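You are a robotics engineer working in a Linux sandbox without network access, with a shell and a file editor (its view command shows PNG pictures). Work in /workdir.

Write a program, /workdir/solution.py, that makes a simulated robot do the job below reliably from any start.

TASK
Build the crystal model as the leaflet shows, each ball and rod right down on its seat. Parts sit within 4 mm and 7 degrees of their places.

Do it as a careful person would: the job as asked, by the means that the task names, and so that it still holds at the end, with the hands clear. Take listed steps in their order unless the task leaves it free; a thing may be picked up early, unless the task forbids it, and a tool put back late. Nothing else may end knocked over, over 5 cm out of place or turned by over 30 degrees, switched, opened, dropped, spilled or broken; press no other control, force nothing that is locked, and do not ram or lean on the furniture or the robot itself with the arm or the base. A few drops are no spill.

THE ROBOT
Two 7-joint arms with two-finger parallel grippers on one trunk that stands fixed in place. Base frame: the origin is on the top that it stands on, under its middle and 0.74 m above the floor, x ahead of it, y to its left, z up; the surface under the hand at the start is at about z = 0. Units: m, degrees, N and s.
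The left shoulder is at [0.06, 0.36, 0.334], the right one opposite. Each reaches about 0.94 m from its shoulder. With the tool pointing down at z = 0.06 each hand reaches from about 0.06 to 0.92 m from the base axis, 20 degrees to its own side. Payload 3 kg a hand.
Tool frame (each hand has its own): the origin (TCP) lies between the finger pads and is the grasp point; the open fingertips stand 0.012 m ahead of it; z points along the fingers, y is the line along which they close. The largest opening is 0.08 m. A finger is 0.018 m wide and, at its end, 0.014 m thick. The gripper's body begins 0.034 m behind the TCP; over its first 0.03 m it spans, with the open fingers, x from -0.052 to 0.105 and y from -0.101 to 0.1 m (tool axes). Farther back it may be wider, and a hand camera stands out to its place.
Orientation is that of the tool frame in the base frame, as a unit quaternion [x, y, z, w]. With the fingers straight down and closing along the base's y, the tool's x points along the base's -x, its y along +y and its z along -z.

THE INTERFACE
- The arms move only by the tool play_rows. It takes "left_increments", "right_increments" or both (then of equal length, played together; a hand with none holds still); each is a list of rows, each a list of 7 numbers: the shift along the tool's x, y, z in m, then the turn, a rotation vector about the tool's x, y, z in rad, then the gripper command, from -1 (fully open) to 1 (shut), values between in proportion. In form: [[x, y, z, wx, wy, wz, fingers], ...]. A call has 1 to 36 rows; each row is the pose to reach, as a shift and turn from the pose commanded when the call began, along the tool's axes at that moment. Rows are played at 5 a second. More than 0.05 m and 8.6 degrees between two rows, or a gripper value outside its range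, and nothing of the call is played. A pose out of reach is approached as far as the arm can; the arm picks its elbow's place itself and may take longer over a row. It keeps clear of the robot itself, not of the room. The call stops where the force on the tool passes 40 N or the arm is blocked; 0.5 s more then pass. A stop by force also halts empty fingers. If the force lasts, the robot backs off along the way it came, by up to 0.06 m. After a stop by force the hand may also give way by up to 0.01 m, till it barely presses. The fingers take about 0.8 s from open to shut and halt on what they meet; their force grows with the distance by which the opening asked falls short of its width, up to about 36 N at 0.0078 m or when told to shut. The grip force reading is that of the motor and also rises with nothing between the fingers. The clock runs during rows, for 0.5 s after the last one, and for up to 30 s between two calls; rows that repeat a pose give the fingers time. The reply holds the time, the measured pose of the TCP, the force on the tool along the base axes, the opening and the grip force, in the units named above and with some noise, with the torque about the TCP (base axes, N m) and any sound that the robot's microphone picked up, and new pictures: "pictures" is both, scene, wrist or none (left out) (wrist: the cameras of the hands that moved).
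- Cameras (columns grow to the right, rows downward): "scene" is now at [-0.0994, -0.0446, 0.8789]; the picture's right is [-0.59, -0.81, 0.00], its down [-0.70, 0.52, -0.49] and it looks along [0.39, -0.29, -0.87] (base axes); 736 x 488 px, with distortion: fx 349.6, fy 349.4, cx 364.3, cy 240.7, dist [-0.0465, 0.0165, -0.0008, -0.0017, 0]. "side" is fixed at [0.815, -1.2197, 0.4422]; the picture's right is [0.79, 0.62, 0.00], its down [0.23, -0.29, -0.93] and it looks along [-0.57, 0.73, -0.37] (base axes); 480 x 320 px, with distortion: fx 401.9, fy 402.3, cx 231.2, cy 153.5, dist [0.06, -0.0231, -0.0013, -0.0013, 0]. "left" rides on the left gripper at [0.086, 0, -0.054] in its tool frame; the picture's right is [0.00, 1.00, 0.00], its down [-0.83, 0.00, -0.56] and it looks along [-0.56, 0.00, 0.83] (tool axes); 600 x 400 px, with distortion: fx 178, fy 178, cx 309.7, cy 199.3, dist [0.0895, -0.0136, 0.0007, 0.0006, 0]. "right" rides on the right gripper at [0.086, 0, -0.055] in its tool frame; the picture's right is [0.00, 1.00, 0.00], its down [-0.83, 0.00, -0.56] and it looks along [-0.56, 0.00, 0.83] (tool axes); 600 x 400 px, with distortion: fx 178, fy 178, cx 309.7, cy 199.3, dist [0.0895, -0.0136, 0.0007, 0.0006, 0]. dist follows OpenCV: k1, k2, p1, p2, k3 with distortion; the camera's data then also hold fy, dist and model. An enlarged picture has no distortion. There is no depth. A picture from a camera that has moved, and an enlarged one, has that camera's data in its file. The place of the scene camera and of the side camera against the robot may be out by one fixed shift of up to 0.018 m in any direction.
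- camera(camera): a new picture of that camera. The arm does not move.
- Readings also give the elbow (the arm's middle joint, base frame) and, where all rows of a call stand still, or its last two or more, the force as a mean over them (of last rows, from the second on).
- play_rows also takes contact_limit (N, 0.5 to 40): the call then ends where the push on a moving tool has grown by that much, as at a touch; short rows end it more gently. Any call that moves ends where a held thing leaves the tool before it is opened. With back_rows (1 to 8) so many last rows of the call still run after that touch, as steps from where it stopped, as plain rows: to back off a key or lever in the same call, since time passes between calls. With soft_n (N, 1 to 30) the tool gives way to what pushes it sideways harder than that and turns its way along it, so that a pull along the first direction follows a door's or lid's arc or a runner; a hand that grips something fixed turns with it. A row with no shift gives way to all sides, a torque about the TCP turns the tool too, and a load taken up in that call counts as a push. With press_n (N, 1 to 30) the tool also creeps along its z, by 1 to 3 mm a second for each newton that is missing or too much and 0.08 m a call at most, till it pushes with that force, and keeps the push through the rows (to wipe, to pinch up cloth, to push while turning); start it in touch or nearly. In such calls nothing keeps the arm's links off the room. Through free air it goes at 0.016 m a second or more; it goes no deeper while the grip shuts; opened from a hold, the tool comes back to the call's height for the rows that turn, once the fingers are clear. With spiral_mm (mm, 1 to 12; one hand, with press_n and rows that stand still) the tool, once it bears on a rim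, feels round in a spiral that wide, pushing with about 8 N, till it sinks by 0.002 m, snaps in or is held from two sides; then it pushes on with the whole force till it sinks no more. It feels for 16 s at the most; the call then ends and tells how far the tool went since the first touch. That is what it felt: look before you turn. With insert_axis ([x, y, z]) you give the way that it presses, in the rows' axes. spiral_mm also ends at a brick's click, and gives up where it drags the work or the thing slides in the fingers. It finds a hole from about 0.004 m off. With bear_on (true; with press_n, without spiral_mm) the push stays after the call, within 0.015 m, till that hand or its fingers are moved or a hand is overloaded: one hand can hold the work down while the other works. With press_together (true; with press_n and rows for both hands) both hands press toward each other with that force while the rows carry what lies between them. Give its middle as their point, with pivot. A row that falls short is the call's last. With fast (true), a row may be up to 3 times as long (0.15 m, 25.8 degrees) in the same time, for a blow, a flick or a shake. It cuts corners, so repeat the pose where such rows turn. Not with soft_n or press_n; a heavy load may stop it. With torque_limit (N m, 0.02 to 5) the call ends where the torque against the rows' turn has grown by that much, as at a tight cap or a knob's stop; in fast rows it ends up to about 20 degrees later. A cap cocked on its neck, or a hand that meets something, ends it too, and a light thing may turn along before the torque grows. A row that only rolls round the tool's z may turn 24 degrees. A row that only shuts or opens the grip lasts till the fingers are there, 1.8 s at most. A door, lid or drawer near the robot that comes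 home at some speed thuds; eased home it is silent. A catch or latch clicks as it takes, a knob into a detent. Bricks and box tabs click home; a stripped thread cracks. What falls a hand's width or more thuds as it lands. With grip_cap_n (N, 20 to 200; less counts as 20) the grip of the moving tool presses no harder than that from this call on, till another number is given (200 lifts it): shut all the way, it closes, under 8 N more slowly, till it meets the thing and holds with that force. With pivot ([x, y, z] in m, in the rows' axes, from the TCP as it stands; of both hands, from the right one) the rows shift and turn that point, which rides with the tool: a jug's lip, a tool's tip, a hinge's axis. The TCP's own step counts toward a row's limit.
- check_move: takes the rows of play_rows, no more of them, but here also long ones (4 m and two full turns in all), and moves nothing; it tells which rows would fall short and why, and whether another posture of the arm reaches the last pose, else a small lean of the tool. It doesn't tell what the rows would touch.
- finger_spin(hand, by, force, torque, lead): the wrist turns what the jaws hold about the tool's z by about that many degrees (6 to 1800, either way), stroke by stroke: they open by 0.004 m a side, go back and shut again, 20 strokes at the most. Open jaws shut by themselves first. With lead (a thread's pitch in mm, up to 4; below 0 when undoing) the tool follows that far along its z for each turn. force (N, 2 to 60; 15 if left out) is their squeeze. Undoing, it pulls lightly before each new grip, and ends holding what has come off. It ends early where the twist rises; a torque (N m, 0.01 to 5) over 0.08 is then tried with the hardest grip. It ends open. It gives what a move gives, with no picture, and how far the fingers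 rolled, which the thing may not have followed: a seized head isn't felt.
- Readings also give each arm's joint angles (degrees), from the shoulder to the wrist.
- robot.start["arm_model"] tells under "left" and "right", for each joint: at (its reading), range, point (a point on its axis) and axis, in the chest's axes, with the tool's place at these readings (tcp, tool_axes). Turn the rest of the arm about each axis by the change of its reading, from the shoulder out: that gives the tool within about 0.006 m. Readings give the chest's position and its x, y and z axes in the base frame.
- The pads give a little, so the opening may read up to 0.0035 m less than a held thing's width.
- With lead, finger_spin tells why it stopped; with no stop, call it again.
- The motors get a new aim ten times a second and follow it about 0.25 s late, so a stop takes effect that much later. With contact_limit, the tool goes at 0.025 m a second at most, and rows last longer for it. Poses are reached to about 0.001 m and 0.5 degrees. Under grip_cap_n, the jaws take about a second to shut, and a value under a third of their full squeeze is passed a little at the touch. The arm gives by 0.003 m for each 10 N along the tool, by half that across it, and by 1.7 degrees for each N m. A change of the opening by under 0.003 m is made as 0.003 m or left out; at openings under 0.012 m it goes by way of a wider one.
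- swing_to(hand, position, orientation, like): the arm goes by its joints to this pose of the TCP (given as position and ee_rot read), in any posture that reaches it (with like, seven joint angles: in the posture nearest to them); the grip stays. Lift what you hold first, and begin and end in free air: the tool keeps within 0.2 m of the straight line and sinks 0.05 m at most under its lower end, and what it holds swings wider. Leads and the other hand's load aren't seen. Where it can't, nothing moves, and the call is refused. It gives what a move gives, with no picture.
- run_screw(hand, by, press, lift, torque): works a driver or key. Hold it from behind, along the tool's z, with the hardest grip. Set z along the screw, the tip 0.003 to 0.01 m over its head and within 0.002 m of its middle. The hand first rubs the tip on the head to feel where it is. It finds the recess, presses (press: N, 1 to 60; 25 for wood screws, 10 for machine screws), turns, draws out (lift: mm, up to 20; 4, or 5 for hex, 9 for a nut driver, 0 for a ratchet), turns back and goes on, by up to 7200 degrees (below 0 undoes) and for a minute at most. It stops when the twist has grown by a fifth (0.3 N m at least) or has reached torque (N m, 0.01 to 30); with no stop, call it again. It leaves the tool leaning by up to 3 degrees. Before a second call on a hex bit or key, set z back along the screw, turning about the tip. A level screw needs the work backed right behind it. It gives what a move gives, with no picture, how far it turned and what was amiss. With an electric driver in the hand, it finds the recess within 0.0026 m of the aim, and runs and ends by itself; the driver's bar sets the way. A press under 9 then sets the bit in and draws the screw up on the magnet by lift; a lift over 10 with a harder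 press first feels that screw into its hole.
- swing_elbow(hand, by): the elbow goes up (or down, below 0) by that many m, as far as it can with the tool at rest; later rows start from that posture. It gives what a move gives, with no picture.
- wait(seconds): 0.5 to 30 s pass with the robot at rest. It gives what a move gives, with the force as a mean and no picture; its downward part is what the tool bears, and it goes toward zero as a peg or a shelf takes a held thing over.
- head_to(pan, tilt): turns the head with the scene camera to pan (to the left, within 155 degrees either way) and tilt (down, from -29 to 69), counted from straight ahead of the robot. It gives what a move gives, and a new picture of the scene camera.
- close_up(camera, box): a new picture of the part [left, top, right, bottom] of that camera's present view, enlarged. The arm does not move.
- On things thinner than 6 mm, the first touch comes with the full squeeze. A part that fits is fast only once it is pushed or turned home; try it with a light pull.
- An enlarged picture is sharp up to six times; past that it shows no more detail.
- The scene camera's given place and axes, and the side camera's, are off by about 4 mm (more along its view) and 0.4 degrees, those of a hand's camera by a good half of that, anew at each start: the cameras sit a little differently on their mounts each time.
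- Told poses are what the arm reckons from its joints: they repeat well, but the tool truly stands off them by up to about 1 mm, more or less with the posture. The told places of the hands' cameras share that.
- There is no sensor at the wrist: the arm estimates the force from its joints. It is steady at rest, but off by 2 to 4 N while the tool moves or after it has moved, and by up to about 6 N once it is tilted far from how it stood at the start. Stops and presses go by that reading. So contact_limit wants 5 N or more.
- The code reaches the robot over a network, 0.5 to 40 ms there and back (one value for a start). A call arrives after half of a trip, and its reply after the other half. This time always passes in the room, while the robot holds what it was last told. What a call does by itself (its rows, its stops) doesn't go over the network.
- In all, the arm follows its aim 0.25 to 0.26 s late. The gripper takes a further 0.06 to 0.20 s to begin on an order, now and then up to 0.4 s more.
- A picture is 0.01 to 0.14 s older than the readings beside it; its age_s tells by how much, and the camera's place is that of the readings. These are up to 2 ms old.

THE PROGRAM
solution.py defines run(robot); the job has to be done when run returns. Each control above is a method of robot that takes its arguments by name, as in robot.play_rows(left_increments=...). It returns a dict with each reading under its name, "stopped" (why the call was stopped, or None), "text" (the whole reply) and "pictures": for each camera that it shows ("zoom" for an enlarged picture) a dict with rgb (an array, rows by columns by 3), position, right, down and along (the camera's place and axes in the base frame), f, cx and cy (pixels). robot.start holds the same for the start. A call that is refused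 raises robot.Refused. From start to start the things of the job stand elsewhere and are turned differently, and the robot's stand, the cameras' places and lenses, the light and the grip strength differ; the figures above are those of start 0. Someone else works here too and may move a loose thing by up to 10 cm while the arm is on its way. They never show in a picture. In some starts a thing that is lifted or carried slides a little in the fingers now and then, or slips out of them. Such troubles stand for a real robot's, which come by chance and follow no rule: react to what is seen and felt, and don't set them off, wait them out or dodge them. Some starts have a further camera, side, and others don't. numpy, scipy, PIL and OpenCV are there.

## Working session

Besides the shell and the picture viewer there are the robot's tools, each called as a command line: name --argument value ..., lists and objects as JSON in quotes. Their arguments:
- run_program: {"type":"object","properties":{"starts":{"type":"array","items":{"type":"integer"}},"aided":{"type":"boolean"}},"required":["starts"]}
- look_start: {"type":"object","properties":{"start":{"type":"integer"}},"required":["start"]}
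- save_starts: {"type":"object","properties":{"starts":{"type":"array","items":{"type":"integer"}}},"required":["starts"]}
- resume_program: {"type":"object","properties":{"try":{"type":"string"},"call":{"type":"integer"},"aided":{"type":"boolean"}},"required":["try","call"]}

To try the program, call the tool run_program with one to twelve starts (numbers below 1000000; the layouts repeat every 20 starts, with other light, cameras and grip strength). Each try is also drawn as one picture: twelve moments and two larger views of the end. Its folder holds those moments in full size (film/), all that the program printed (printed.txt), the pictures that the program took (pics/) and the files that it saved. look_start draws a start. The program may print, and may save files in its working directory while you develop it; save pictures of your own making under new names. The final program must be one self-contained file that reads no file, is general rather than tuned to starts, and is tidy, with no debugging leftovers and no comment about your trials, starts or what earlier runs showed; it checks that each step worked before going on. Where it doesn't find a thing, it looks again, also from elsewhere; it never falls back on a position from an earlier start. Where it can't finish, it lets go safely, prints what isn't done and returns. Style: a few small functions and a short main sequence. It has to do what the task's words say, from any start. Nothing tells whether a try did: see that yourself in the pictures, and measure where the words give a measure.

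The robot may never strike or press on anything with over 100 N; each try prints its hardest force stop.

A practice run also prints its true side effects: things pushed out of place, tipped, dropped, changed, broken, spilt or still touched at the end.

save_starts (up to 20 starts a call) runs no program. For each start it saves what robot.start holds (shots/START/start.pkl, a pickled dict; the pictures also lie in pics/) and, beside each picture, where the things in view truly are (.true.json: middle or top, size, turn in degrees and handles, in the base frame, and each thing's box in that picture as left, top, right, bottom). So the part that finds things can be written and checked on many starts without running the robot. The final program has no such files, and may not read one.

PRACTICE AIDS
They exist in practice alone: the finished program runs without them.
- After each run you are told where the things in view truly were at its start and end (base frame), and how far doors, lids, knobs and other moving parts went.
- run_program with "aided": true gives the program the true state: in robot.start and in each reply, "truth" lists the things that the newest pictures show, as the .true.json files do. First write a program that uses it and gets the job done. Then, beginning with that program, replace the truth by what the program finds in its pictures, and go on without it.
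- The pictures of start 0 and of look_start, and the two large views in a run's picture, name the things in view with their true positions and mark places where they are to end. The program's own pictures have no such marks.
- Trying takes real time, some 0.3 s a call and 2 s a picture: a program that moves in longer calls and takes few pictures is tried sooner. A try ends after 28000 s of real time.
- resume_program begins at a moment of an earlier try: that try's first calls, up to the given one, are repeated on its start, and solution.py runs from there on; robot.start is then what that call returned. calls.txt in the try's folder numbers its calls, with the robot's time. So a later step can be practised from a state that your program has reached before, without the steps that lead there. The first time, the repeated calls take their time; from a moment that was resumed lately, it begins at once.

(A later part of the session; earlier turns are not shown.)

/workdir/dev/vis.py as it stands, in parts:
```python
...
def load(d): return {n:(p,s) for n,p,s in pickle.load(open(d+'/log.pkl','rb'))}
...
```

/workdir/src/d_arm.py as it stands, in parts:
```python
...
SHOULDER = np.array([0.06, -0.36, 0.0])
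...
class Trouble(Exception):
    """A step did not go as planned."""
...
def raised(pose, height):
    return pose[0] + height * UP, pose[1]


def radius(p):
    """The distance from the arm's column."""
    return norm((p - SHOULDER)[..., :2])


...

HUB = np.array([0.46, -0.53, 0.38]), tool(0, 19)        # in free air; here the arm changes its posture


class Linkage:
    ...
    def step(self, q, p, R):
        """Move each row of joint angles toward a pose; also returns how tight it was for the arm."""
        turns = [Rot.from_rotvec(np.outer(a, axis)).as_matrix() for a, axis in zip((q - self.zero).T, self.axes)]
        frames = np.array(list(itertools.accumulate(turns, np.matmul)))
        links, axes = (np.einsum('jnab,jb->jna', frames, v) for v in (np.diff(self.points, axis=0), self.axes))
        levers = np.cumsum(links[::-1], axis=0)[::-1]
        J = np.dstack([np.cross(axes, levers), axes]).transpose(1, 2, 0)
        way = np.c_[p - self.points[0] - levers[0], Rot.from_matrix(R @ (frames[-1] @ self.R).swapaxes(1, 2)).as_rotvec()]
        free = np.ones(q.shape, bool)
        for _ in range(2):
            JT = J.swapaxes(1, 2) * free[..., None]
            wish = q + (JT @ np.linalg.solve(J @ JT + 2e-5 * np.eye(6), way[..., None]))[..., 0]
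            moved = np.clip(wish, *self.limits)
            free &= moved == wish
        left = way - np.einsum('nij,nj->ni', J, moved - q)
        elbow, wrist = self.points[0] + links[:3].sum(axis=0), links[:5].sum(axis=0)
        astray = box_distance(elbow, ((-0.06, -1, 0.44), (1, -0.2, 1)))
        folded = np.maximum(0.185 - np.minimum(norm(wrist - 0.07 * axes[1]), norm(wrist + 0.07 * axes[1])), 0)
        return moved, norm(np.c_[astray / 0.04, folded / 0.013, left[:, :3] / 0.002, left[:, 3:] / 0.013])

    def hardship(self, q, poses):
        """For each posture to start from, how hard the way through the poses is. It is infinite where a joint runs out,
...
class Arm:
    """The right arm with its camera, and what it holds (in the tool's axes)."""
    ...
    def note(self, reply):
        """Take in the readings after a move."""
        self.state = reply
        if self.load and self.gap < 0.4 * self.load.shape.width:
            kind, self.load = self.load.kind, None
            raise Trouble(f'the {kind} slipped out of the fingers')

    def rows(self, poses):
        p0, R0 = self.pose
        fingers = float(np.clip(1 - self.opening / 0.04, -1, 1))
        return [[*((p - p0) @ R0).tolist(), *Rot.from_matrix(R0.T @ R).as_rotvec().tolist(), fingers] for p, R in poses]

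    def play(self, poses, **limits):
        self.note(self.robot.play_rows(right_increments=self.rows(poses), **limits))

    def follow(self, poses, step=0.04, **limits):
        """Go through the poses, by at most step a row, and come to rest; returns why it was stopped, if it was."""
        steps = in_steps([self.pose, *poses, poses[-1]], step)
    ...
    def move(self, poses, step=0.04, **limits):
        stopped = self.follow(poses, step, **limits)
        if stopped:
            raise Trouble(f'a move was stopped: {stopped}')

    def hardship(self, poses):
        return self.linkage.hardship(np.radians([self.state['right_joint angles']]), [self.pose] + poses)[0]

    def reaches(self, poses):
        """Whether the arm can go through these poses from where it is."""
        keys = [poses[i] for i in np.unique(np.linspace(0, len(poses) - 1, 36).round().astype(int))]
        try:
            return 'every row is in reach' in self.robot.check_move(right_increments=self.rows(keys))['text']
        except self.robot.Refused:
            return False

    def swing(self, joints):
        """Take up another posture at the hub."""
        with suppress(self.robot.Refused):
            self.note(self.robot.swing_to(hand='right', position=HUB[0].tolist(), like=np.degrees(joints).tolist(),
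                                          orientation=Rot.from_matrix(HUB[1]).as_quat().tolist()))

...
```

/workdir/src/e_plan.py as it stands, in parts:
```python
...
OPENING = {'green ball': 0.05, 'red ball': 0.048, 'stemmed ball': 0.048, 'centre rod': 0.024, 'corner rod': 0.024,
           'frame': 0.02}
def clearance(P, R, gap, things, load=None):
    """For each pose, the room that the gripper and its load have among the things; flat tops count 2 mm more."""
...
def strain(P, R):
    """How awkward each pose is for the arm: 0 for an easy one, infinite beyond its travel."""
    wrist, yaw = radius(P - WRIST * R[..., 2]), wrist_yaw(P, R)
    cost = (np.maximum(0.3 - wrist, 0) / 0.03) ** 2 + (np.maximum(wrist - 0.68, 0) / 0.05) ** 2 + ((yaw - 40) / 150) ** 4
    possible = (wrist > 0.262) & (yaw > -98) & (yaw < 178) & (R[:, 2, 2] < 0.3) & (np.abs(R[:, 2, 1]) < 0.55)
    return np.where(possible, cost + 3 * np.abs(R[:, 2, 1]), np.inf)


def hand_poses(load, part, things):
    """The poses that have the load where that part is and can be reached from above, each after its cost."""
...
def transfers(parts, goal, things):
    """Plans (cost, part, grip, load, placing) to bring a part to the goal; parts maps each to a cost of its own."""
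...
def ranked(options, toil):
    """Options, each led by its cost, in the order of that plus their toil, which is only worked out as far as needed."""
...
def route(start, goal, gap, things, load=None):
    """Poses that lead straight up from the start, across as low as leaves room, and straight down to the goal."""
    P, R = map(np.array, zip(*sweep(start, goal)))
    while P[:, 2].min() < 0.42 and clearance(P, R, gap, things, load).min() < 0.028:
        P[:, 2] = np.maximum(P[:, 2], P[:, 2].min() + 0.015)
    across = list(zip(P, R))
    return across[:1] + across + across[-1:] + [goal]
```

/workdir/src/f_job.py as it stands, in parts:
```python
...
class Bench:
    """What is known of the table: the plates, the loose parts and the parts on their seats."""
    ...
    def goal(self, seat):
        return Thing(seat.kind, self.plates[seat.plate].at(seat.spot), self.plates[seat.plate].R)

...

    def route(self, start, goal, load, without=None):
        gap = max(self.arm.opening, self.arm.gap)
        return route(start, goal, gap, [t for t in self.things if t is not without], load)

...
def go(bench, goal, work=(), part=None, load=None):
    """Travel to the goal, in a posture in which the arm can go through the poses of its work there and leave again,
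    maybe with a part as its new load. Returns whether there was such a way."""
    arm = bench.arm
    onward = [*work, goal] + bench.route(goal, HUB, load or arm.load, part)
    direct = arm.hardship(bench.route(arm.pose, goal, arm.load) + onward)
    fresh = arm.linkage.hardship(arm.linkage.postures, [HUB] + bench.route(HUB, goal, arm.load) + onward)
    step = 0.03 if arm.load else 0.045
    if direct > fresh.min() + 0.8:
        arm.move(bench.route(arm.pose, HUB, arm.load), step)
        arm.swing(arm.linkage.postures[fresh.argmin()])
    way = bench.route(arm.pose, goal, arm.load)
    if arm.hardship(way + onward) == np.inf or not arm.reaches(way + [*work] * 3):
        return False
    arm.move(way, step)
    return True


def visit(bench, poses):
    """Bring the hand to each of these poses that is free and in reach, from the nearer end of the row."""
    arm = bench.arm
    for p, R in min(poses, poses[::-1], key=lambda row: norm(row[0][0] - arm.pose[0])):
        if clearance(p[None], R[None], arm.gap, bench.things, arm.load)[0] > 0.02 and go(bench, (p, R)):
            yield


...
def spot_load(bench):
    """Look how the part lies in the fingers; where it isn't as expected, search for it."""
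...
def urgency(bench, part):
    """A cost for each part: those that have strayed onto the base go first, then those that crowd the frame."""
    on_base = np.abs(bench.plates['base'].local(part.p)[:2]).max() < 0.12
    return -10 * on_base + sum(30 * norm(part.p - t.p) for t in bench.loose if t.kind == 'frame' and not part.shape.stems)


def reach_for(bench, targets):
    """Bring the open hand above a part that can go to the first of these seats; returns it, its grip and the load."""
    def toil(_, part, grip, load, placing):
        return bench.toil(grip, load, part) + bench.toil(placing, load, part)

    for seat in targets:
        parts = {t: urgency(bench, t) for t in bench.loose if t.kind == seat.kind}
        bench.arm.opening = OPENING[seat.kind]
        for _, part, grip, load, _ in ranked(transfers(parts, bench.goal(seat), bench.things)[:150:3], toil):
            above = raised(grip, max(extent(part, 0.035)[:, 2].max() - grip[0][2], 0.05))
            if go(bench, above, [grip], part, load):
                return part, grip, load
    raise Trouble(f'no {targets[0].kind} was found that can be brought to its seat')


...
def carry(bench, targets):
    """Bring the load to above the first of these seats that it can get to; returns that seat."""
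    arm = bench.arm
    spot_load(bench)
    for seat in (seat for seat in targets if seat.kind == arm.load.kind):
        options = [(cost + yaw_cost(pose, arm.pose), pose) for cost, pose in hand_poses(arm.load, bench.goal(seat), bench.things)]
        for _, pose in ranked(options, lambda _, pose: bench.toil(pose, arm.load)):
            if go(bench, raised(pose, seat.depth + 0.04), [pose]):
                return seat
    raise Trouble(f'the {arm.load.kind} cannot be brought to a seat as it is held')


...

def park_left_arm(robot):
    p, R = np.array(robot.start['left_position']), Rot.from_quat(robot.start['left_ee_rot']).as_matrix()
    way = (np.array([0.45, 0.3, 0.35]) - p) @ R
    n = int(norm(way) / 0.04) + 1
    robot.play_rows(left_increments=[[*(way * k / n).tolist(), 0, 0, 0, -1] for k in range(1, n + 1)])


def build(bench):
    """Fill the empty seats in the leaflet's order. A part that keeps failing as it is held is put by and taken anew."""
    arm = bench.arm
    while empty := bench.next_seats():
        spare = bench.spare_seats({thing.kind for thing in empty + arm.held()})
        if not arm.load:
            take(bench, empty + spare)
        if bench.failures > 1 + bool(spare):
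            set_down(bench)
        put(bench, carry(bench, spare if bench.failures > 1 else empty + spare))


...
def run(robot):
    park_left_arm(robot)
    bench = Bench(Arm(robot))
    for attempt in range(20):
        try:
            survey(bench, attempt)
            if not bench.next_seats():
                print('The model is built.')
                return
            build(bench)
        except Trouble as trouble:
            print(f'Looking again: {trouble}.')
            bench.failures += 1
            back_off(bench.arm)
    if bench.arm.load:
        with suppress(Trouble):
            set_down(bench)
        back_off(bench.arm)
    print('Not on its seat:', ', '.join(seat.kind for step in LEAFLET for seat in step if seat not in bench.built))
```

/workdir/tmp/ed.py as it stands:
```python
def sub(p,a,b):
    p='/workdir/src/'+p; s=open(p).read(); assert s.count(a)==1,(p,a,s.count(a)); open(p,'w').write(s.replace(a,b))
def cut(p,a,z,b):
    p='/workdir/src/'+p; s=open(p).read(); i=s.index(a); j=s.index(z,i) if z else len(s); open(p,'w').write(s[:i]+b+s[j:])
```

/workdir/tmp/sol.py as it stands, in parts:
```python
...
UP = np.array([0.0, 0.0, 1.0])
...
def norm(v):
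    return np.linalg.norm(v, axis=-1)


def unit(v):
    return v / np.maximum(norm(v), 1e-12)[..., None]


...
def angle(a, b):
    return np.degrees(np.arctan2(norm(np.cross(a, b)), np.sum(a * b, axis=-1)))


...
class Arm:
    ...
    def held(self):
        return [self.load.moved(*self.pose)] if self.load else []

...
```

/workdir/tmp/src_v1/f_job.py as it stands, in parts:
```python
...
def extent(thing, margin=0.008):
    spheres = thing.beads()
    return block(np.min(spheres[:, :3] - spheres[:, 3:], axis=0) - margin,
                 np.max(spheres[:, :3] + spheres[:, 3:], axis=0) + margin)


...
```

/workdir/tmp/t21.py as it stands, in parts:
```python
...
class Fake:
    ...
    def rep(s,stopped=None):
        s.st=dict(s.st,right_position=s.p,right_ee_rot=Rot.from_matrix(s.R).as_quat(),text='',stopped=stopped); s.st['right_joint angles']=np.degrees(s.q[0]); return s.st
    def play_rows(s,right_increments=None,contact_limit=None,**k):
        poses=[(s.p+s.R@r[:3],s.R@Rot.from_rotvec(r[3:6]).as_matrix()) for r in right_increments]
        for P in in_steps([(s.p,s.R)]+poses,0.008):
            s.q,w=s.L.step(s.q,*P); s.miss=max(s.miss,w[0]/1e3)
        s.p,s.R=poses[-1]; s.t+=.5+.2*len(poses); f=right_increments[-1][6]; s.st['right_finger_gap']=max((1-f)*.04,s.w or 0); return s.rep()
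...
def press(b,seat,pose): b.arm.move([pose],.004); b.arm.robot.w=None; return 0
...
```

View /workdir/tmp/a.png

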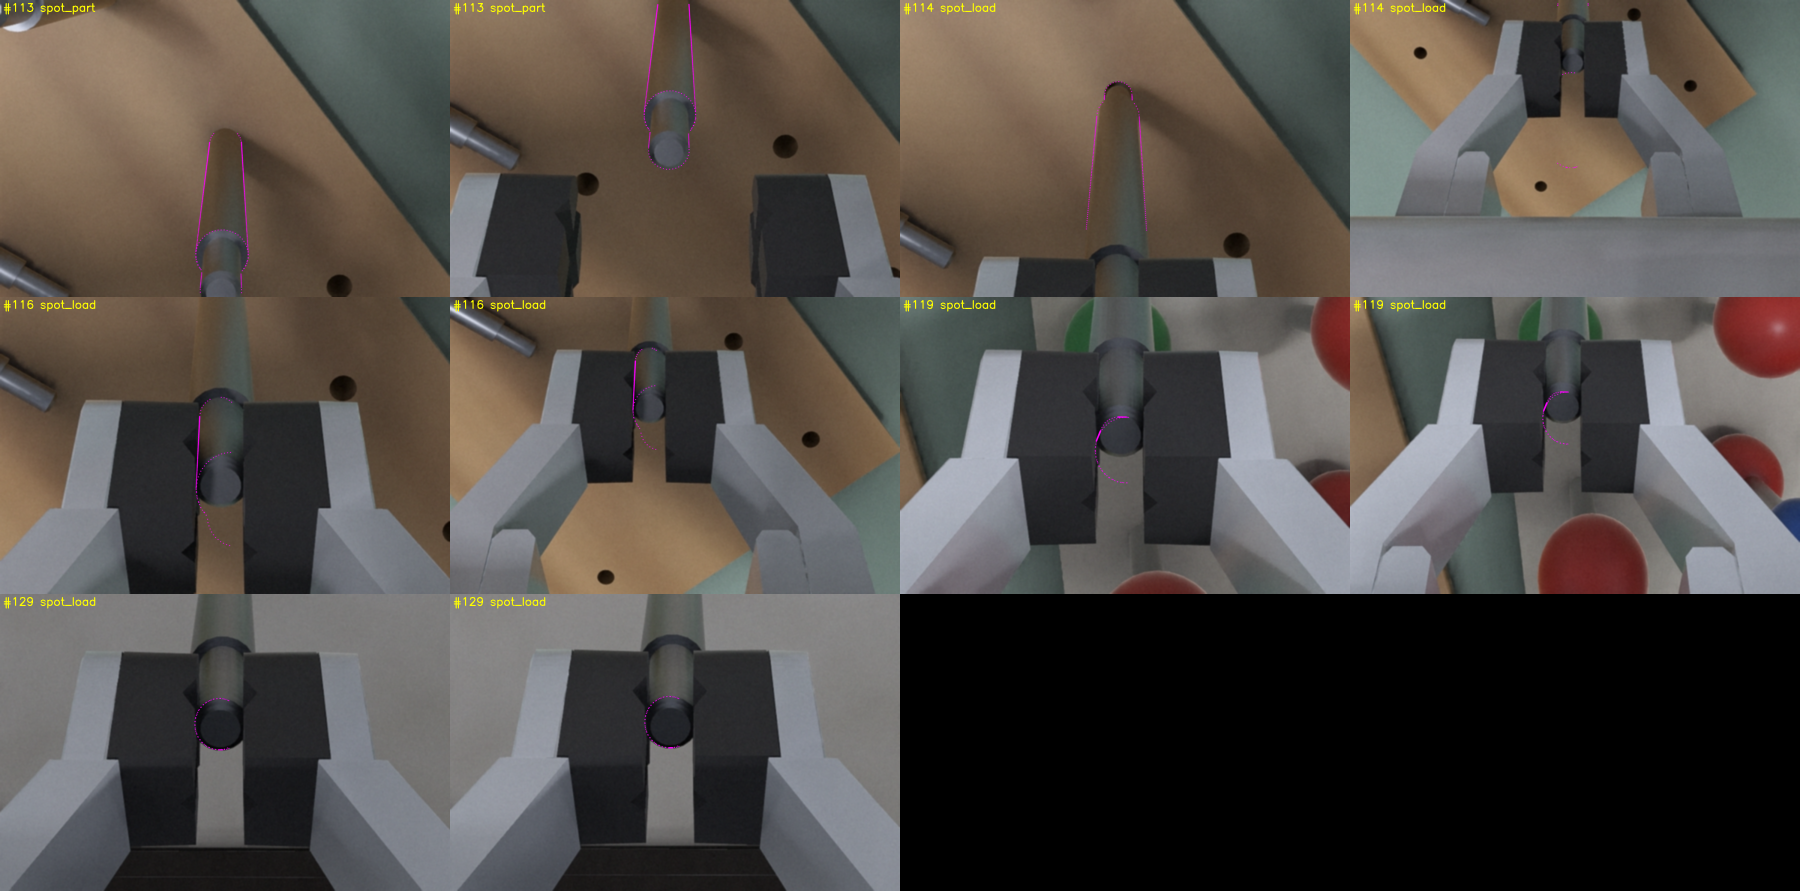

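```bash
cd /workdir; python3 - <<'EOF'
import glob,re
for d in sorted(glob.glob('runs/020_start*')):
    L=open(d+'/log.txt').read().split('\n'); held=None; sw=[]; n=0; tt=0; zs=[]
    for l in L:
        m=re.search(r'TOOK (\w+)',l)
        if m: held=m.group(1); z=0
        if 'PUT' in l or 'TROUBLE' in l: held=None
        if 'swing_to' in l:
            n+=1
            if held: sw.append(held[:2])
    print(d[-7:],n,sw)
EOF
for x in "28 #70" "37 #55" "38 #158" "20 #10" "24 #22" "28 #22"; do set -- $x; echo == $x; grep -B1 -A1 "$2 SEARCH" runs/020_start$1/log.txt | cut -c1-170; done
echo; grep -h "force on the tool passed\|leant" runs/020_start{20,36}/log.txt | cut -c1-330
echo; grep -B4 "TROUBLE in take : no corner" runs/020_start{19,21}/log.txt | cut -c17-330; echo; grep -B3 -m1 "TROUBLE in carry" runs/020_start25/log.txt | cut -c1-330;  grep -B3 -m1 "TROUBLE in put" runs/020_start33/log.txt | cut -c1-400
```

```text
start19 13 ['ce', 'st', 'st', 'co', 'co']
start20 13 ['gr', 'ce', 'st', 'st', 'st', 'st', 'co', 'gr']
start21 16 ['gr', 'gr', 'ce', 'st', 'st', 'co', 'co', 'co', 'gr']
start24 11 ['re', 'ce', 'st', 'st', 'co', 'co', 'fr']
start25 67 ['ce', 'st', 'st', 'co', 'co']
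start28 9 ['re', 'ce', 'st', 'co', 'co', 'fr']
start30 11 ['gr', 'ce', 'st', 'co', 'co', 'fr']
start33 33 ['gr', 'gr', 'gr', 're', 'ce', 'st', 'co', 'co']
start34 8 ['re', 'ce', 'co', 'co']
start36 14 ['gr', 're', 'ce', 'st', 'st', 'co', 'co']
start37 69 ['ce', 'st', 'co', 'co']
start38 4 ['gr', 'st', 'co']
== 28 #70
[ 260  313.8] #69 spot_load stemmed ball share 0.57 d (-1.2 0.1 0.5) rot [1.3 0.1 0.1] tilt 1.3 true-est (4.7 5.4 0.2) tilt 11
[ 261  313.8] #70 SEARCH stemmed ball
[ 263  313.8] #71 spot_load stemmed ball share 0.95 d (0.9 0.1 -0.7) rot [-0.  -0.2  0. ] tilt 10.9 true-est (-0.5 -0.9 -0.1) tilt 11
== 37 #55
[ 194  230.6] #54 spot_load stemmed ball share 0.65 d (3.5 0.6 3.8) rot [-0.1  0.8  0. ] tilt 0.8 true-est (1.1 -0.8 -2.4) tilt 0
[ 195  230.6] #55 SEARCH stemmed ball
[ 197  230.6] #56 spot_load stemmed ball share 0.95 d (1.3 0.3 -1.4) rot [ 0.3 -1.   0.1] tilt 1.8 true-est (1.4 -2.6 -1.4) tilt 0
== 38 #158
[ 535  567.9] #157 spot_load green ball share 0.71 d (-0.0 0.0 -0.2) rot [-0.3  0.9  0.1] tilt 1.0 true-est (-1.0 -1.0 -1.0) tilt 1
[ 536  567.9] #158 SEARCH green ball
[ 537  567.9] #159 spot_load green ball share 0.84 d (1.0 0.3 -0.7) rot [-0.1  0.4  0.3] tilt 5.7 true-est (-1.1 -0.9 -0.8) tilt 1
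== 20 #10
[  50   75.7] #9 spot_load green ball share 0.72 d (-0.3 0.0 -0.2) rot [-0.1  0.5 -0.2] tilt 0.5 true-est (-0.8 0.2 0.5) tilt 0
[  51   75.7] #10 SEARCH green ball
[  52   75.7] #11 spot_load green ball share 0.73 d (1.2 -0.1 -1.2) rot [-0.3  1.  -0.1] tilt 4.4 true-est (-0.8 0.2 0.6) tilt 0
== 24 #22
[  84  117.8] #21 spot_load red ball share 0.51 d (0.4 0.6 1.8) rot [0.4 1.4 0.1] tilt 1.5 true-est (0.3 -3.6 -2.0) tilt 2
[  85  117.8] #22 SEARCH red ball
[  86  117.8] #23 spot_load red ball share 0.98 d (-0.1 0.3 -0.1) rot [-0.2 -1.  -0.2] tilt 2.9 true-est (-1.0 0.7 0.9) tilt 2
== 28 #22
[  89  127.4] #21 spot_load red ball share 0.59 d (-0.3 0.6 -0.3) rot [ 0.3  0.3 -0. ] tilt 0.3 true-est (0.0 -1.0 0.0) tilt 5
[  90  127.4] #22 SEARCH red ball
[  91  127.4] #23 spot_load red ball share 0.90 d (0.6 0.0 -0.5) rot [-0.3 -1.  -0.1] tilt 5.9 true-est (-0.2 -1.2 0.3) tilt 5

[ 308  373.8]   play 10 12 (323.0 -495.4 113.8) err (-0.3 0.2 9.9) tip (-0.5 0.1 9.9) F [-1.1, 0.1, 2.2] gap 0.0339 q [-58 -15  40 174  31  20 -78] elb [ 0.09 -0.31  0.66] stopped in row 7 (right hand): the force on the tool passed its limit  ['stops so far: 1, the hardest at 40 N']
[   3    7.3]   play 19  (350.8 -950.2 383.9) err (-0.4 0.4 -0.8) F [-0.6, 1.0, 1.4] gap 0.08 q [-17  37 -61  78  18  87 -76] elb [ 0.25 -0.5   0.56]  ['the right upper arm leant on something, up to 4 N']

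/log.txt-[ 524  479.5]   check right hand would fall short: row 18 (row 18: the arm would meet the robot's body; short by 0.031 m and 244.0 degrees; another posture of the arm reaches the last pose)
/log.txt-[ 525  479.5]   check right hand would fall short: row 18, 19, 20, 21, 22, 23, 24, 25, 26, 27, 28 (row 18: joint 2, 7 at its end (1 is at the shoulder); short by 0.005 m and 44.0 degrees; another posture of the arm reaches the last pose)
/log.txt-[ 526  479.5]   check right hand would fall short: row 18, 19, 20, 21, 22, 23, 24, 25, 26, 27 (row 18: joint 2, 7 at its end (1 is at the shoulder); short by 0.005 m and 44.0 degrees; another posture of the arm reaches the last pose)
/log.txt-[ 527  479.5]   check right hand would fall short: row 18, 19, 20, 21, 22, 23, 24, 25, 26 (row 18: joint 2, 7 at its end (1 is at the shoulder); short by 0.004 m and 46.0 degrees; another posture of the arm reaches the last pose)
/log.txt:[ 527  479.5] TROUBLE in take : no corner rod was found that can be brought to its seat

/log.txt-[ 566  461.0]   check right hand would fall short: row 18, 19, 20, 21, 22, 23, 24, 25, 26 (row 18: joint 2, 7 at its end (1 is at the shoulder); short by 0.003 m and 38.0 degrees; another posture of the arm reaches the last pose)
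/log.txt-[ 567  461.0]   check right hand would fall short: row 18, 19, 20, 21, 22, 23, 24, 25, 26, 27 (row 18: joint 2, 7 at its end (1 is at the shoulder); short by 0.003 m and 38.0 degrees; another posture of the arm reaches the last pose)
/log.txt-[ 568  461.0]   check right hand would fall short: row 18, 19, 20, 21, 22, 23, 24, 25, 26, 27 (row 18: joint 2, 7 at its end (1 is at the shoulder); short by 0.004 m and 36.0 degrees; another posture of the arm reaches the last pose)
/log.txt-[ 569  461.0]   check right hand would fall short: row 18, 19, 20, 21, 22, 23, 24, 25, 26, 27 (row 18: joint 2, 7 at its end (1 is at the shoulder); short by 0.003 m and 35.0 degrees; another posture of the arm reaches the last pose)
/log.txt:[ 569  461.0] TROUBLE in take : no corner rod was found that can be brought to its seat

[  84  125.5]   play 6  (403.2 -827.1 80.7) err (-0.3 0.0 -0.3) tip (-0.3 0.0 -0.3) F [0.8, -0.8, -1.3] gap 0.0339 q [-37  31 -16 117   8  39 -37] elb [ 0.23 -0.52  0.56]  
[  84  125.5] TOOK red ball cpu 1.7 posture [  0.58 -53.69   0.08  33.5   -0.     0.1   -0.  ] load (0.2 0.0 8.4) tilt 6 roll -0
[  85  125.5] #20 spot_load red ball share 0.98 d (0.4 0.2 -1.3) rot [0.3 2.  0. ] tilt 1.9 true-est (-2.0 0.5 0.3) tilt 0
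[  85  125.5] TROUBLE in carry : the red ball cannot be brought to a seat as it is held
[  74  109.1] #15 spot_load green ball share 0.93 d (0.2 -0.2 0.1) rot [-0.   0.2  0. ] tilt 0.2 true-est (0.0 0.4 -1.2) tilt 1
[  76  109.1] #16 spot_seat base share 0.56 d (-0.1 -0.3 -0.2) rot [0. 0. 0.] tilt 0.0 true-est (0.5 0.4 -0.5) tilt 0
[  77  110.0]   play 3 14 (262.7 -550.3 66.1) err (-0.2 0.0 8.1) tip (-0.2 0.1 8.1) F [1.1, 0.2, 0.5] gap 0.0355 q [ -3   0 -45 174 -25  10 -44] elb [ 0.11 -0.42  0.65]  ['right hand out of reach, approached as far as the arm can: row 1 (row 1: joint 4 at its end (1 is at the shoulder); short by 0.003 m and 0.0 degrees)']
[  77  110.0] TROUBLE in put : a pose was out of reach
```

```bash
cd /workdir; cat tmp/t21.py; sed -n 1,4p runs/020_start36/log.txt | cut -c1-250; python3 - <<'EOF'
import pickle,glob
import numpy as np
for k in (16,):
    s=pickle.load(open(f'/workdir/shots/{k}/start.pkl','rb')); print({a:s[a] for a in s if a.startswith('right') or a.startswith('left_p')}); print(s['arm_model']['right']['range'])
EOF
```

```text
# the whole job on a kinematic stand-in, with perfect sight
import os,sys; sys.path.insert(0,'tmp')
from t11 import *
import sol
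class Fake:
    class Refused(Exception): pass
    def __init__(s,k):
        s.start=pickle.load(open(f'shots/{k}/start.pkl','rb')); s.L=Linkage(s.start); s.q=np.radians([s.start['right_joint angles']]); s.st=dict(s.start); s.t=0; s.minx=1; s.sw=0; s.miss=0
        s.p=np.array(s.st['right_position']); s.R=Rot.from_quat(s.st['right_ee_rot']).as_matrix(); s.w=None
    def rep(s,stopped=None):
        s.st=dict(s.st,right_position=s.p,right_ee_rot=Rot.from_matrix(s.R).as_quat(),text='',stopped=stopped); s.st['right_joint angles']=np.degrees(s.q[0]); return s.st
    def play_rows(s,right_increments=None,contact_limit=None,**k):
        poses=[(s.p+s.R@r[:3],s.R@Rot.from_rotvec(r[3:6]).as_matrix()) for r in right_increments]
        for P in in_steps([(s.p,s.R)]+poses,0.008):
            s.q,w=s.L.step(s.q,*P); s.miss=max(s.miss,w[0]/1e3)
        s.p,s.R=poses[-1]; s.t+=.5+.2*len(poses); f=right_increments[-1][6]; s.st['right_finger_gap']=max((1-f)*.04,s.w or 0); return s.rep()
    def check_move(s,**k): return {'text':'every row is in reach'}
    def swing_to(s,like,**k): s.q=np.radians([like]); s.p,s.R=HUB; s.sw+=1; s.t+=3; return s.rep()
def spot_part(b,part): b.arm.robot.w=part.shape.width-.0015
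sol.spot_part=spot_part; sol.spot_load=sol.spot_seat=lambda *a:None; sol.close_ups=lambda *a:[]; sol.fit=lambda *a,**k:1
def press(b,seat,pose): b.arm.move([pose],.004); b.arm.robot.w=None; return 0
sol.press_home=press
for k in map(int,sys.argv[1:]):
    b=bench_of(k); r=Fake(k); b.arm=Arm(r); b.filled=set(); b.failures=0; t0=time.time(); line=[]
    for spread in (1,2,3):
        b.arm.picture=lambda *a:0; line.append(str(len(overview(b,spread,0))//2))
    b.arm.look=lambda *a:0; line.append(str(len(look_round(b,b.plates['base'],.01)))); r.t=0
    for a in range(1 if os.environ.get("D") else 4):
        try: build(b); break
        except Trouble as e: line.append(f'[{len(b.built)}] {e}'); b.failures+=1; back_off(b.arm)
    print(k,f'cpu {time.time()-t0:.0f} t {r.t:.0f} swings {r.sw} minx {r.minx:.3f} miss {r.miss*1e3:.1f} built {len(b.built)}',' '.join(line),flush=True)
[   3    7.3]   play 19  (350.8 -950.2 383.9) err (-0.4 0.4 -0.8) F [-0.6, 1.0, 1.4] gap 0.08 q [-17  37 -61  78  18  87 -76] elb [ 0.25 -0.5   0.56]  ['the right upper arm leant on something, up to 4 N']
[   7   10.6]   play 13  (411.0 -745.8 366.8) err (0.7 -0.2 0.4) F [-1.6, 0.5, 1.2] gap 0.08 q [ 29  17 -78 106  -1  86 -50] elb [ 0.2  -0.38  0.63]  
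[  10   13.9]   play 13  (459.8 -530.2 379.6) err (-0.2 -0.2 -0.4) F [-1.2, 0.3, 0.2] gap 0.08 q [  84   30 -115  120   15   90  -40] elb [ 0.15 -0.24  0.63]  
[  11   17.9]   swing_to 0  (460.2 -530.0 380.2)  F [-1.4, 0.8, -0.9] gap 0.08 q [-20 -10   0 121  -6  88 -19] elb [ 0.08 -0.37  0.66]  
{'left_position': [0.5705, -0.0243, 0.3596], 'right_position': [0.3626, -0.4263, 0.347], 'right_ee_rot': [0.0, 1.0, 0.0, 0.0], 'right_force': [0.0, 0.0, 0.0], 'right_moment': [0.0, 0.0, 0.0], 'right_finger_gap': 0.08, 'right_finger_force': 0.1, 'right_joint angles': [11.9, -48.4, -21.1, 155.7, -16.5, 71.4, 2.9], 'right_elbow': [-0.1151, -0.4271, 0.601]}
[[-164.0, 164.0], [-99.0, 99.0], [-164.0, 164.0], [6.0, 174.0], [-164.0, 164.0], [-33.0, 179.0], [-209.0, 119.0]]
```

```bash
cd /workdir; ls runs/020_start36 | head -20; head -3 runs/020_start36/calls.txt; cat tmp/t11.py | head -30; python3 - <<'EOF'
import sys; sys.path.insert(0,'/workdir/dev')
from vis import *
for k in range(20):
    s=pickle.load(open(f'/workdir/shots/{k}/start.pkl','rb')); print(k,s['right_position'],s['right_joint angles'],s['right_elbow'],s['left_position'],s['left_elbow'])
EOF
```

```text
calls.txt
film
film.png
log.txt
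pics
printed.txt
rec.pkl
solution.py
1 2.8 s play_rows
2 2.9 s check_move
3 7.3 s play_rows
import sys; sys.path.insert(0,'dev')
from vis import *
SC={**pickle.load(open('tmp/sc0.pkl','rb')),**pickle.load(open('tmp/sc1.pkl','rb'))}
def bench_of(k):
    T=[Thing(*x) for x in SC[k]]; b=Bench(None)
    b.plates={t.kind:t for t in T if t.shape.box is not None}; b.loose=[t for t in T if t.shape.box is None]; return b
if __name__=='__main__':
  for k in map(int,sys.argv[1:]):
    b=bench_of(k)
    for step in LEAFLET[:4]:
        for n,seat in enumerate(sorted(step,key=lambda s:radius(b.goal(s).p))):
            g=b.goal(seat); part=min([t for t in b.loose if t.kind==seat.kind],key=lambda t:norm(t.p-g.p)); b.loose.remove(part)
            if n<2 and radius(g.p)<0.25:
                line=f'{k} {seat.kind} r={radius(g.p):.3f}'
                for rolls in ((0,),(-20,-10,0,10,20)):
                    C=[(yaw,tilt,roll) for yaw in range(-180,180,5) for tilt in range(-64,72,4) for roll in rolls]
                    dep=0.003 if seat.kind!='green ball' else 0.008
                    P=[(g.at([0,0,g.shape.hold])-dep*R[:,2],R) for R in (tool(y,t)@turn('x',r) for y,t,r in C)]
                    w=np.array([radius(p-WRIST*R[:,2]) for p,R in P]); yr=np.array([posture(*p)[2] for p in P])
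                    for wl in (0.262,0.25):
                        I=np.where((w>wl)&(yr>-98)&(yr<178))[0]
                        room=np.concatenate([np.min([clearance([(P[i][0]+l*UP,P[i][1]) for i in J],OPENING[seat.kind],b.things) for l in (0,.02,.05)],axis=0) for J in np.array_split(I,len(I)//300+1)])
                        i=I[room.argmax()]; line+=f' | {room.max()*1e3:.0f}mm n={np.sum(room>.004)} y{yr[i]:.0f} t{C[i][1]} r{C[i][2]} w{w[i]:.3f}'
                print(line,flush=True)
            b.built[seat]=g
0 [0.3676, -0.382, 0.3485] [-2.3, -45.7, -1.8, 156.4, -0.9, 69.3, -2.9] [-0.109, -0.3561, 0.614] [0.5455, -0.0096, 0.2879] [0.1829, 0.271, 0.624]
1 [0.3552, -0.4144, 0.3552] [-7.8, -47.6, -2.4, 156.4, -1.8, 71.2, -8.8] [-0.1169, -0.3392, 0.608] [0.584, -0.0604, 0.2856] [0.223, 0.2381, 0.5889]
2 [0.0688, -0.78, 0.3533] [-87.6, -23.2, -1.1, 139.6, -0.5, 63.6, -88.4] [0.056, -0.3109, 0.6569] [0.4838, -0.0357, 0.3125] [0.148, 0.282, 0.639]
3 [0.3385, -0.4199, 0.3517] [-9.3, -51.2, -2.5, 158.8, -2.0, 72.3, -10.2] [-0.1329, -0.3321, 0.596] [0.5516, -0.0305, 0.2867] [0.1931, 0.2609, 0.615]
4 [0.4212, -0.5243, 0.3555] [-25.2, -27.7, 0.7, 143.0, 0.4, 64.6, -24.8] [-0.0059, -0.3279, 0.6519] [0.5114, -0.0853, 0.328] [0.2039, 0.274, 0.614]
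5 [0.0688, -0.7798, 0.2868] [-89.0, -18.9, 0.2, 146.0, 0.1, 52.9, -88.9] [0.0599, -0.3359, 0.6599] [0.5581, -0.0446, 0.2972] [0.2001, 0.254, 0.61]
6 [0.3538, -0.443, 0.3563] [-10.6, -46.6, -4.5, 155.6, -3.5, 71.0, -12.6] [-0.1109, -0.3341, 0.6111] [0.479, -0.0771, 0.3654] [0.1681, 0.2832, 0.6318]
7 [0.4437, -0.4889, 0.313] [-19.3, -23.7, 0.8, 146.1, 0.4, 57.6, -18.9] [0.012, -0.342, 0.657] [0.6238, -0.0304, 0.2997] [0.2392, 0.245, 0.582]
8 [0.1927, -0.7584, 0.2736] [-43.8, -19.9, -27.5, 146.8, -11.5, 51.5, -62.7] [0.006, -0.3609, 0.6561] [0.5657, -0.0469, 0.3178] [0.202, 0.2529, 0.608]
9 [0.445, -0.5305, 0.375] [-23.5, -23.9, -0.3, 136.9, -0.1, 67.0, -23.8] [0.0119, -0.34, 0.656] [0.4854, -0.0005, 0.3267] [0.1319, 0.3, 0.6471]
10 [0.4502, -0.4987, 0.329] [-19.9, -23.0, 0.3, 143.2, 0.1, 59.8, -19.7] [0.015, -0.3428, 0.657] [0.5503, -0.1029, 0.3023] [0.2101, 0.2241, 0.591]
11 [0.0688, -0.7801, 0.3361] [-85.0, -22.4, -3.6, 141.4, -1.6, 60.9, -87.5] [0.0511, -0.3171, 0.6578] [0.6671, 0.0001, 0.3027] [0.2611, 0.2501, 0.5671]
12 [0.0687, -0.7794, 0.27] [-85.7, -17.4, -3.1, 147.3, -1.2, 50.1, -87.8] [0.0539, -0.3442, 0.66] [0.5555, -0.0687, 0.3406] [0.198, 0.246, 0.607]
13 [0.3928, -0.5154, 0.371] [-23.1, -33.9, -1.7, 145.4, -1.0, 68.6, -24.1] [-0.0399, -0.3199, 0.6421] [0.5151, -0.0673, 0.3277] [0.181, 0.2651, 0.622]
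14 [0.069, -0.7802, 0.3732] [-80.8, -24.2, -7.1, 137.3, -3.2, 66.8, -86.1] [0.0411, -0.3069, 0.6561] [0.5662, -0.0245, 0.3476] [0.1902, 0.2661, 0.6189]
15 [0.3637, -0.4817, 0.3636] [-19.4, -42.0, -2.1, 151.9, -1.4, 70.0, -20.2] [-0.0819, -0.3128, 0.6237] [0.6138, -0.0086, 0.2842] [0.2292, 0.2569, 0.5942]
16 [0.3626, -0.4263, 0.347] [11.9, -48.4, -21.1, 155.7, -16.5, 71.4, 2.9] [-0.1151, -0.4271, 0.601] [0.5705, -0.0243, 0.3596] [0.1921, 0.267, 0.6179]
17 [0.0692, -0.7801, 0.3491] [-86.3, -23.0, -2.3, 140.0, -1.0, 63.0, -87.9] [0.054, -0.3129, 0.6572] [0.5515, -0.0934, 0.3278] [0.2071, 0.234, 0.5967]
18 [0.3991, -0.555, 0.3742] [-29.4, -29.5, -0.4, 141.6, -0.2, 67.9, -29.7] [-0.013, -0.319, 0.65] [0.5376, -0.0961, 0.3024] [0.2021, 0.2341, 0.6002]
19 [0.0693, -0.7801, 0.3343] [-85.4, -22.3, -3.1, 141.7, -1.4, 60.5, -87.7] [0.0519, -0.3169, 0.6579] [0.5524, -0.0906, 0.3415] [0.206, 0.2382, 0.599]
```

View /workdir/runs/020_start36/film.png

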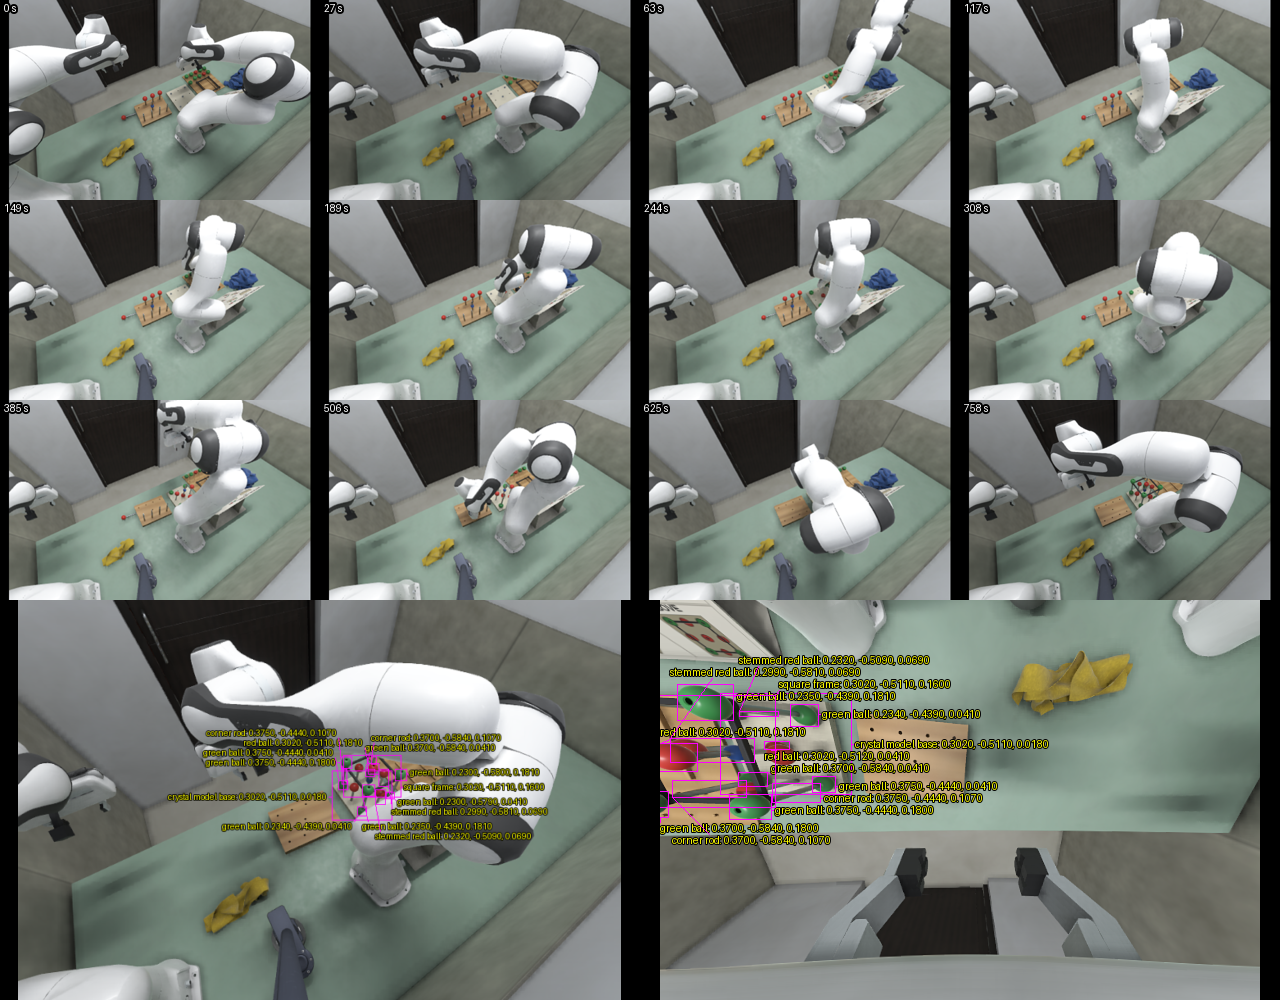

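```bash
cd /workdir; rm -rf tmp/src_v3; cp -r src tmp/src_v3; cd tmp; cat > e1.py <<'EOF'
from ed import *
# arm
sub('d_arm.py',"""        return moved, norm(np.c_[astray / 0.04, folded / 0.013, left[:, :3] / 0.002, left[:, 3:] / 0.013])""",
"""        cramped = np.maximum(1 - np.minimum(moved - self.limits[0], self.limits[1] - moved) / 0.14, 0)
        return moved, norm(np.c_[astray / 0.028, folded / 0.013, cramped, left[:, :3] / 0.001, left[:, 3:] / 0.007])""")
cut('d_arm.py',"    def rows(self, poses):","    def play(",'''    def rows(self, poses):
        p0, R0 = self.pose
        fingers, spin, rows = float(np.clip(1 - self.opening / 0.04, -1, 1)), np.zeros(3), []
        for p, R in poses:
            short = Rot.from_matrix(R0.T @ R).as_rotvec()
            spin = min(short, short - 2 * np.pi * unit(short), key=lambda way: norm(way - spin))
            rows.append([*((p - p0) @ R0).tolist(), *spin.tolist(), fingers])
        return rows

''')
sub('e_plan.py',"(np.abs(R[:, 2, 1]) < 0.55)\n","(np.abs(R[:, 2, 1]) < 0.55)\n    possible &= P[:, 1] < 0.17\n")
cut('f_job.py',"    def route(self, start","def visit",'''    def route(self, stops, load, without=None):
        """The way from each of these poses to the next."""
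        gap, things = max(self.arm.opening, self.arm.gap), [t for t in self.things if t is not without]
        return [pose for a, b in zip(stops, stops[1:]) for pose in route(a, b, gap, things, load)]

    def toil(self, stops, load, without=None):
        """How hard it is for the arm, in its best posture, to get to these poses in turn and away again."""
        way, linkage = self.route([HUB, *stops, HUB], load, without), self.arm.linkage
        return linkage.hardship(linkage.postures, [HUB] + way).min()


def go(bench, goal, work=(), onward=None):
    """Travel to the goal, in a posture in which the arm can also go through the poses of its work there and on from it.
    Returns whether there was such a way. With a load, the posture is only changed where it has to be."""
    arm = bench.arm
    rest = [*work, goal] + (onward or bench.route([goal, HUB], arm.load))
    direct = arm.hardship(bench.route([arm.pose, goal], arm.load) + rest)
    fresh = arm.linkage.hardship(arm.linkage.postures, [HUB] + bench.route([HUB, goal], arm.load) + rest)
    step = 0.03 if arm.load else 0.045
    if direct > fresh.min() + (DETOUR if arm.load else 0.5):
        arm.move(bench.route([arm.pose, HUB], arm.load), step)
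        arm.swing(arm.linkage.postures[fresh.argmin()])
    way = bench.route([arm.pose, goal], arm.load)
    if arm.hardship(way + rest) == np.inf or not arm.reaches(way + [*work] * 3):
        return False
    arm.move(way, step)
    return True


''')
sub('d_arm.py',"# in free air; here the arm changes its posture\n","# in free air; here the arm changes its posture\nDETOUR = 5                                              # the cost of taking a load there\n")
sub('f_job.py',"        if clearance(p[None], R[None], arm.gap, bench.things, arm.load)[0] > 0.02 and go(bench, (p, R)):\n","        free = p[1] < 0.12 and clearance(p[None], R[None], arm.gap, bench.things, arm.load)[0] > 0.02\n        if free and go(bench, (p, R)):\n")
cut('f_job.py',"    def toil(_, part, grip, load, placing):","    raise Trouble(f'no {targets[0].kind}",'''    def toil(_, part, grip, load, placing):
        return sum(bench.toil(stops, load, part) for stops in ([[grip, placing]] if direct else [[grip], [placing]]))

    for seat, direct in itertools.product(targets, (True, False)):
        parts = {t: urgency(bench, t) for t in bench.loose if t.kind == seat.kind}
        bench.arm.opening = OPENING[seat.kind]
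        for _, part, grip, load, placing in ranked(transfers(parts, bench.goal(seat), bench.things)[:180:3], toil):
            above = raised(grip, max(extent(part, 0.035)[:, 2].max() - grip[0][2], 0.05))
            if go(bench, above, [grip], bench.route([above, *[placing] * direct, HUB], load, part)):
                return part, grip, load
''')
cut('f_job.py',"    arm = bench.arm\n    spot_load(bench)\n    for seat in (seat","    raise Trouble(f'the {arm.load.kind} cannot",'''    def toil(_, pose):
        direct = arm.hardship(bench.route([arm.pose, pose, HUB], arm.load))
        return direct if direct < np.inf else DETOUR + bench.toil([pose], arm.load)

    arm = bench.arm
    spot_load(bench)
    for seat in (seat for seat in targets if seat.kind == arm.load.kind):
        for _, pose in ranked(hand_poses(arm.load, bench.goal(seat), bench.things), toil):
            if go(bench, raised(pose, seat.depth + 0.04), [pose]):
                return seat
''')
cut('f_job.py',"def park_left_arm","def build",'''def make_room(arm):
    """Park the left hand aside, and stretch the right arm till its elbow is well off the wall behind."""
    start = arm.robot.start
    way = ([0.52, 0.42, 0.38] - np.array(start['left_position'])) @ Rot.from_quat(start['left_ee_rot']).as_matrix()
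    shifts = np.linspace(0 * way, way, int(norm(way) / 0.04) + 2)[1:]
    arm.note(arm.robot.play_rows(left_increments=[[*shift.tolist(), 0, 0, 0, -1] for shift in shifts]))
    p, R = arm.pose
    arm.follow([(p + max(0.43 - radius(p), 0) * unit((p - SHOULDER) * [1, 1, 0]), R)])


''')
sub('f_job.py',"    park_left_arm(robot)\n    bench = Bench(Arm(robot))\n","    bench = Bench(Arm(robot))\n    make_room(bench.arm)\n")
EOF
python3 e1.py; cd ..; python3 - <<'EOF'
s=open('tmp/t21.py').read()
s=s.replace("    def play_rows(s,right_increments=None,contact_limit=None,**k):\n","    def play_rows(s,right_increments=None,contact_limit=None,**k):\n        if right_increments is None: return s.rep()\n")
s=s.replace("s.sw+=1;","s.sw+=1; s.lsw+=bool(s.w);").replace("s.sw=0;","s.sw=0; s.lsw=0; s.tl=0; s.H=[];")
s=s.replace("s.t+=.5+.2*len(poses);","s.t+=.5+.2*len(poses); s.tl+=bool(s.w)*(.5+.2*len(poses));")
s=s.replace("b.failures=0; t0","b.failures=0; make_room(b.arm); r.miss=0; t0")
s=s.replace("swings {r.sw} minx {r.minx:.3f}","held {r.tl:.0f} swings {r.sw} loaded {r.lsw}")
s=s.replace("def press(b,seat,pose): b.arm.move([pose],.004);","def press(b,seat,pose): b.arm.move([pose],.004); b.arm.robot.H.append(f'{seat.kind[0]}{angle(pose[1][:,2],-UP):.0f}/{np.degrees(b.arm.robot.q[0,3]):.0f}');")
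s=s.replace("' '.join(line),flush","' '.join(line),*(r.H if os.environ.get('H') else ()),flush")
open('tmp/t21.py','w').write(s)
EOF
export OMP_NUM_THREADS=1; (H=1 python3 tmp/t21.py 0 2 4 6 8 & sleep 2; H=1 python3 tmp/t21.py 1 3 5 7 19; wait) 2>&1 | cut -c1-400
```

```text
1 cpu 42 t 529 held 322 swings 8 loaded 0 miss 0.6 built 20 5 6 5 3 g36/169 r12/168 g12/168 g6/167 g0/157 c18/168 s42/169 s24/170 s6/165 s48/134 c42/169 c36/164 c36/166 c48/145 f0/167 g36/169 r12/170 g12/168 g0/171 g6/156
0 cpu 49 t 552 held 319 swings 14 loaded 0 miss 0.9 built 20 5 6 5 3 g48/166 r24/168 g18/169 g12/170 g0/165 c30/170 s48/169 s30/171 s12/168 s12/170 c42/173 c48/160 c48/149 c54/134 f8/169 g48/167 r18/170 g18/169 g12/169 g6/161
2 cpu 42 t 502 held 317 swings 9 loaded 0 miss 0.7 built 20 5 6 5 3 g30/168 g6/169 r12/165 g0/165 g0/153 c12/166 s36/168 s18/169 s0/166 s0/162 c36/169 c36/163 c36/160 c42/145 f0/166 g24/171 g6/169 r0/172 g0/165 g6/151
3 cpu 51 t 519 held 313 swings 13 loaded 0 miss 0.9 built 20 5 6 5 3 g42/169 g24/169 r18/170 g12/167 g0/163 c18/171 s35/173 s26/170 s12/168 s12/167 c42/170 c30/165 c18/164 c24/152 f0/171 g42/169 g18/170 r18/170 g12/168 g0/164
5 cpu 45 t 539 held 324 swings 14 loaded 0 miss 0.9 built 20 5 6 5 3 g36/168 g12/170 r12/169 g0/168 g0/159 c18/167 s37/169 s24/166 s6/167 s0/167 c42/171 c30/166 c24/156 c24/147 f0/170 g36/171 g12/169 r12/169 g0/168 g0/159
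4 cpu 51 t 513 held 316 swings 9 loaded 0 miss 0.9 built 20 5 6 5 3 g36/165 g12/167 r12/167 g0/167 g0/156 c12/168 s42/165 s18/172 s6/164 s0/165 c42/169 c24/163 c24/155 c24/142 f0/164 g30/169 g12/167 r6/171 g0/167 g0/157
7 cpu 50 t 523 held 321 swings 10 loaded 0 miss 0.6 built 20 5 6 5 3 g48/154 g30/154 r6/168 g6/163 g0/153 c6/169 s21/169 s18/171 s6/162 s0/162 c36/169 c18/164 c12/158 c18/144 f0/158 g24/171 g6/169 r6/169 g0/164 g12/146
6 cpu 50 t 523 held 318 swings 10 loaded 0 miss 0.9 built 20 5 6 5 3 g30/170 g12/167 r12/166 g0/167 g0/156 c12/167 s42/168 s18/168 s6/163 s0/164 c42/167 c30/168 c24/154 c24/143 f0/164 g30/169 g6/170 r6/170 g0/167 g0/157
19 cpu 51 t 555 held 321 swings 17 loaded 0 miss 1.0 built 20 5 6 5 3 g48/166 r24/168 g18/170 g18/167 g0/165 c24/168 s30/174 s42/168 s12/168 s6/170 c42/173 c24/167 c48/162 c48/139 f8/170 g48/168 r18/171 g18/168 g12/171 g6/161
8 cpu 50 t 498 held 309 swings 10 loaded 0 miss 0.9 built 20 5 6 5 3 g24/169 g6/167 r0/167 g0/161 g0/152 c18/160 s12/173 s12/169 s0/164 s0/159 c24/171 c24/159 c24/148 c24/140 f0/163 g30/169 g0/170 r0/169 g0/162 g12/150
```

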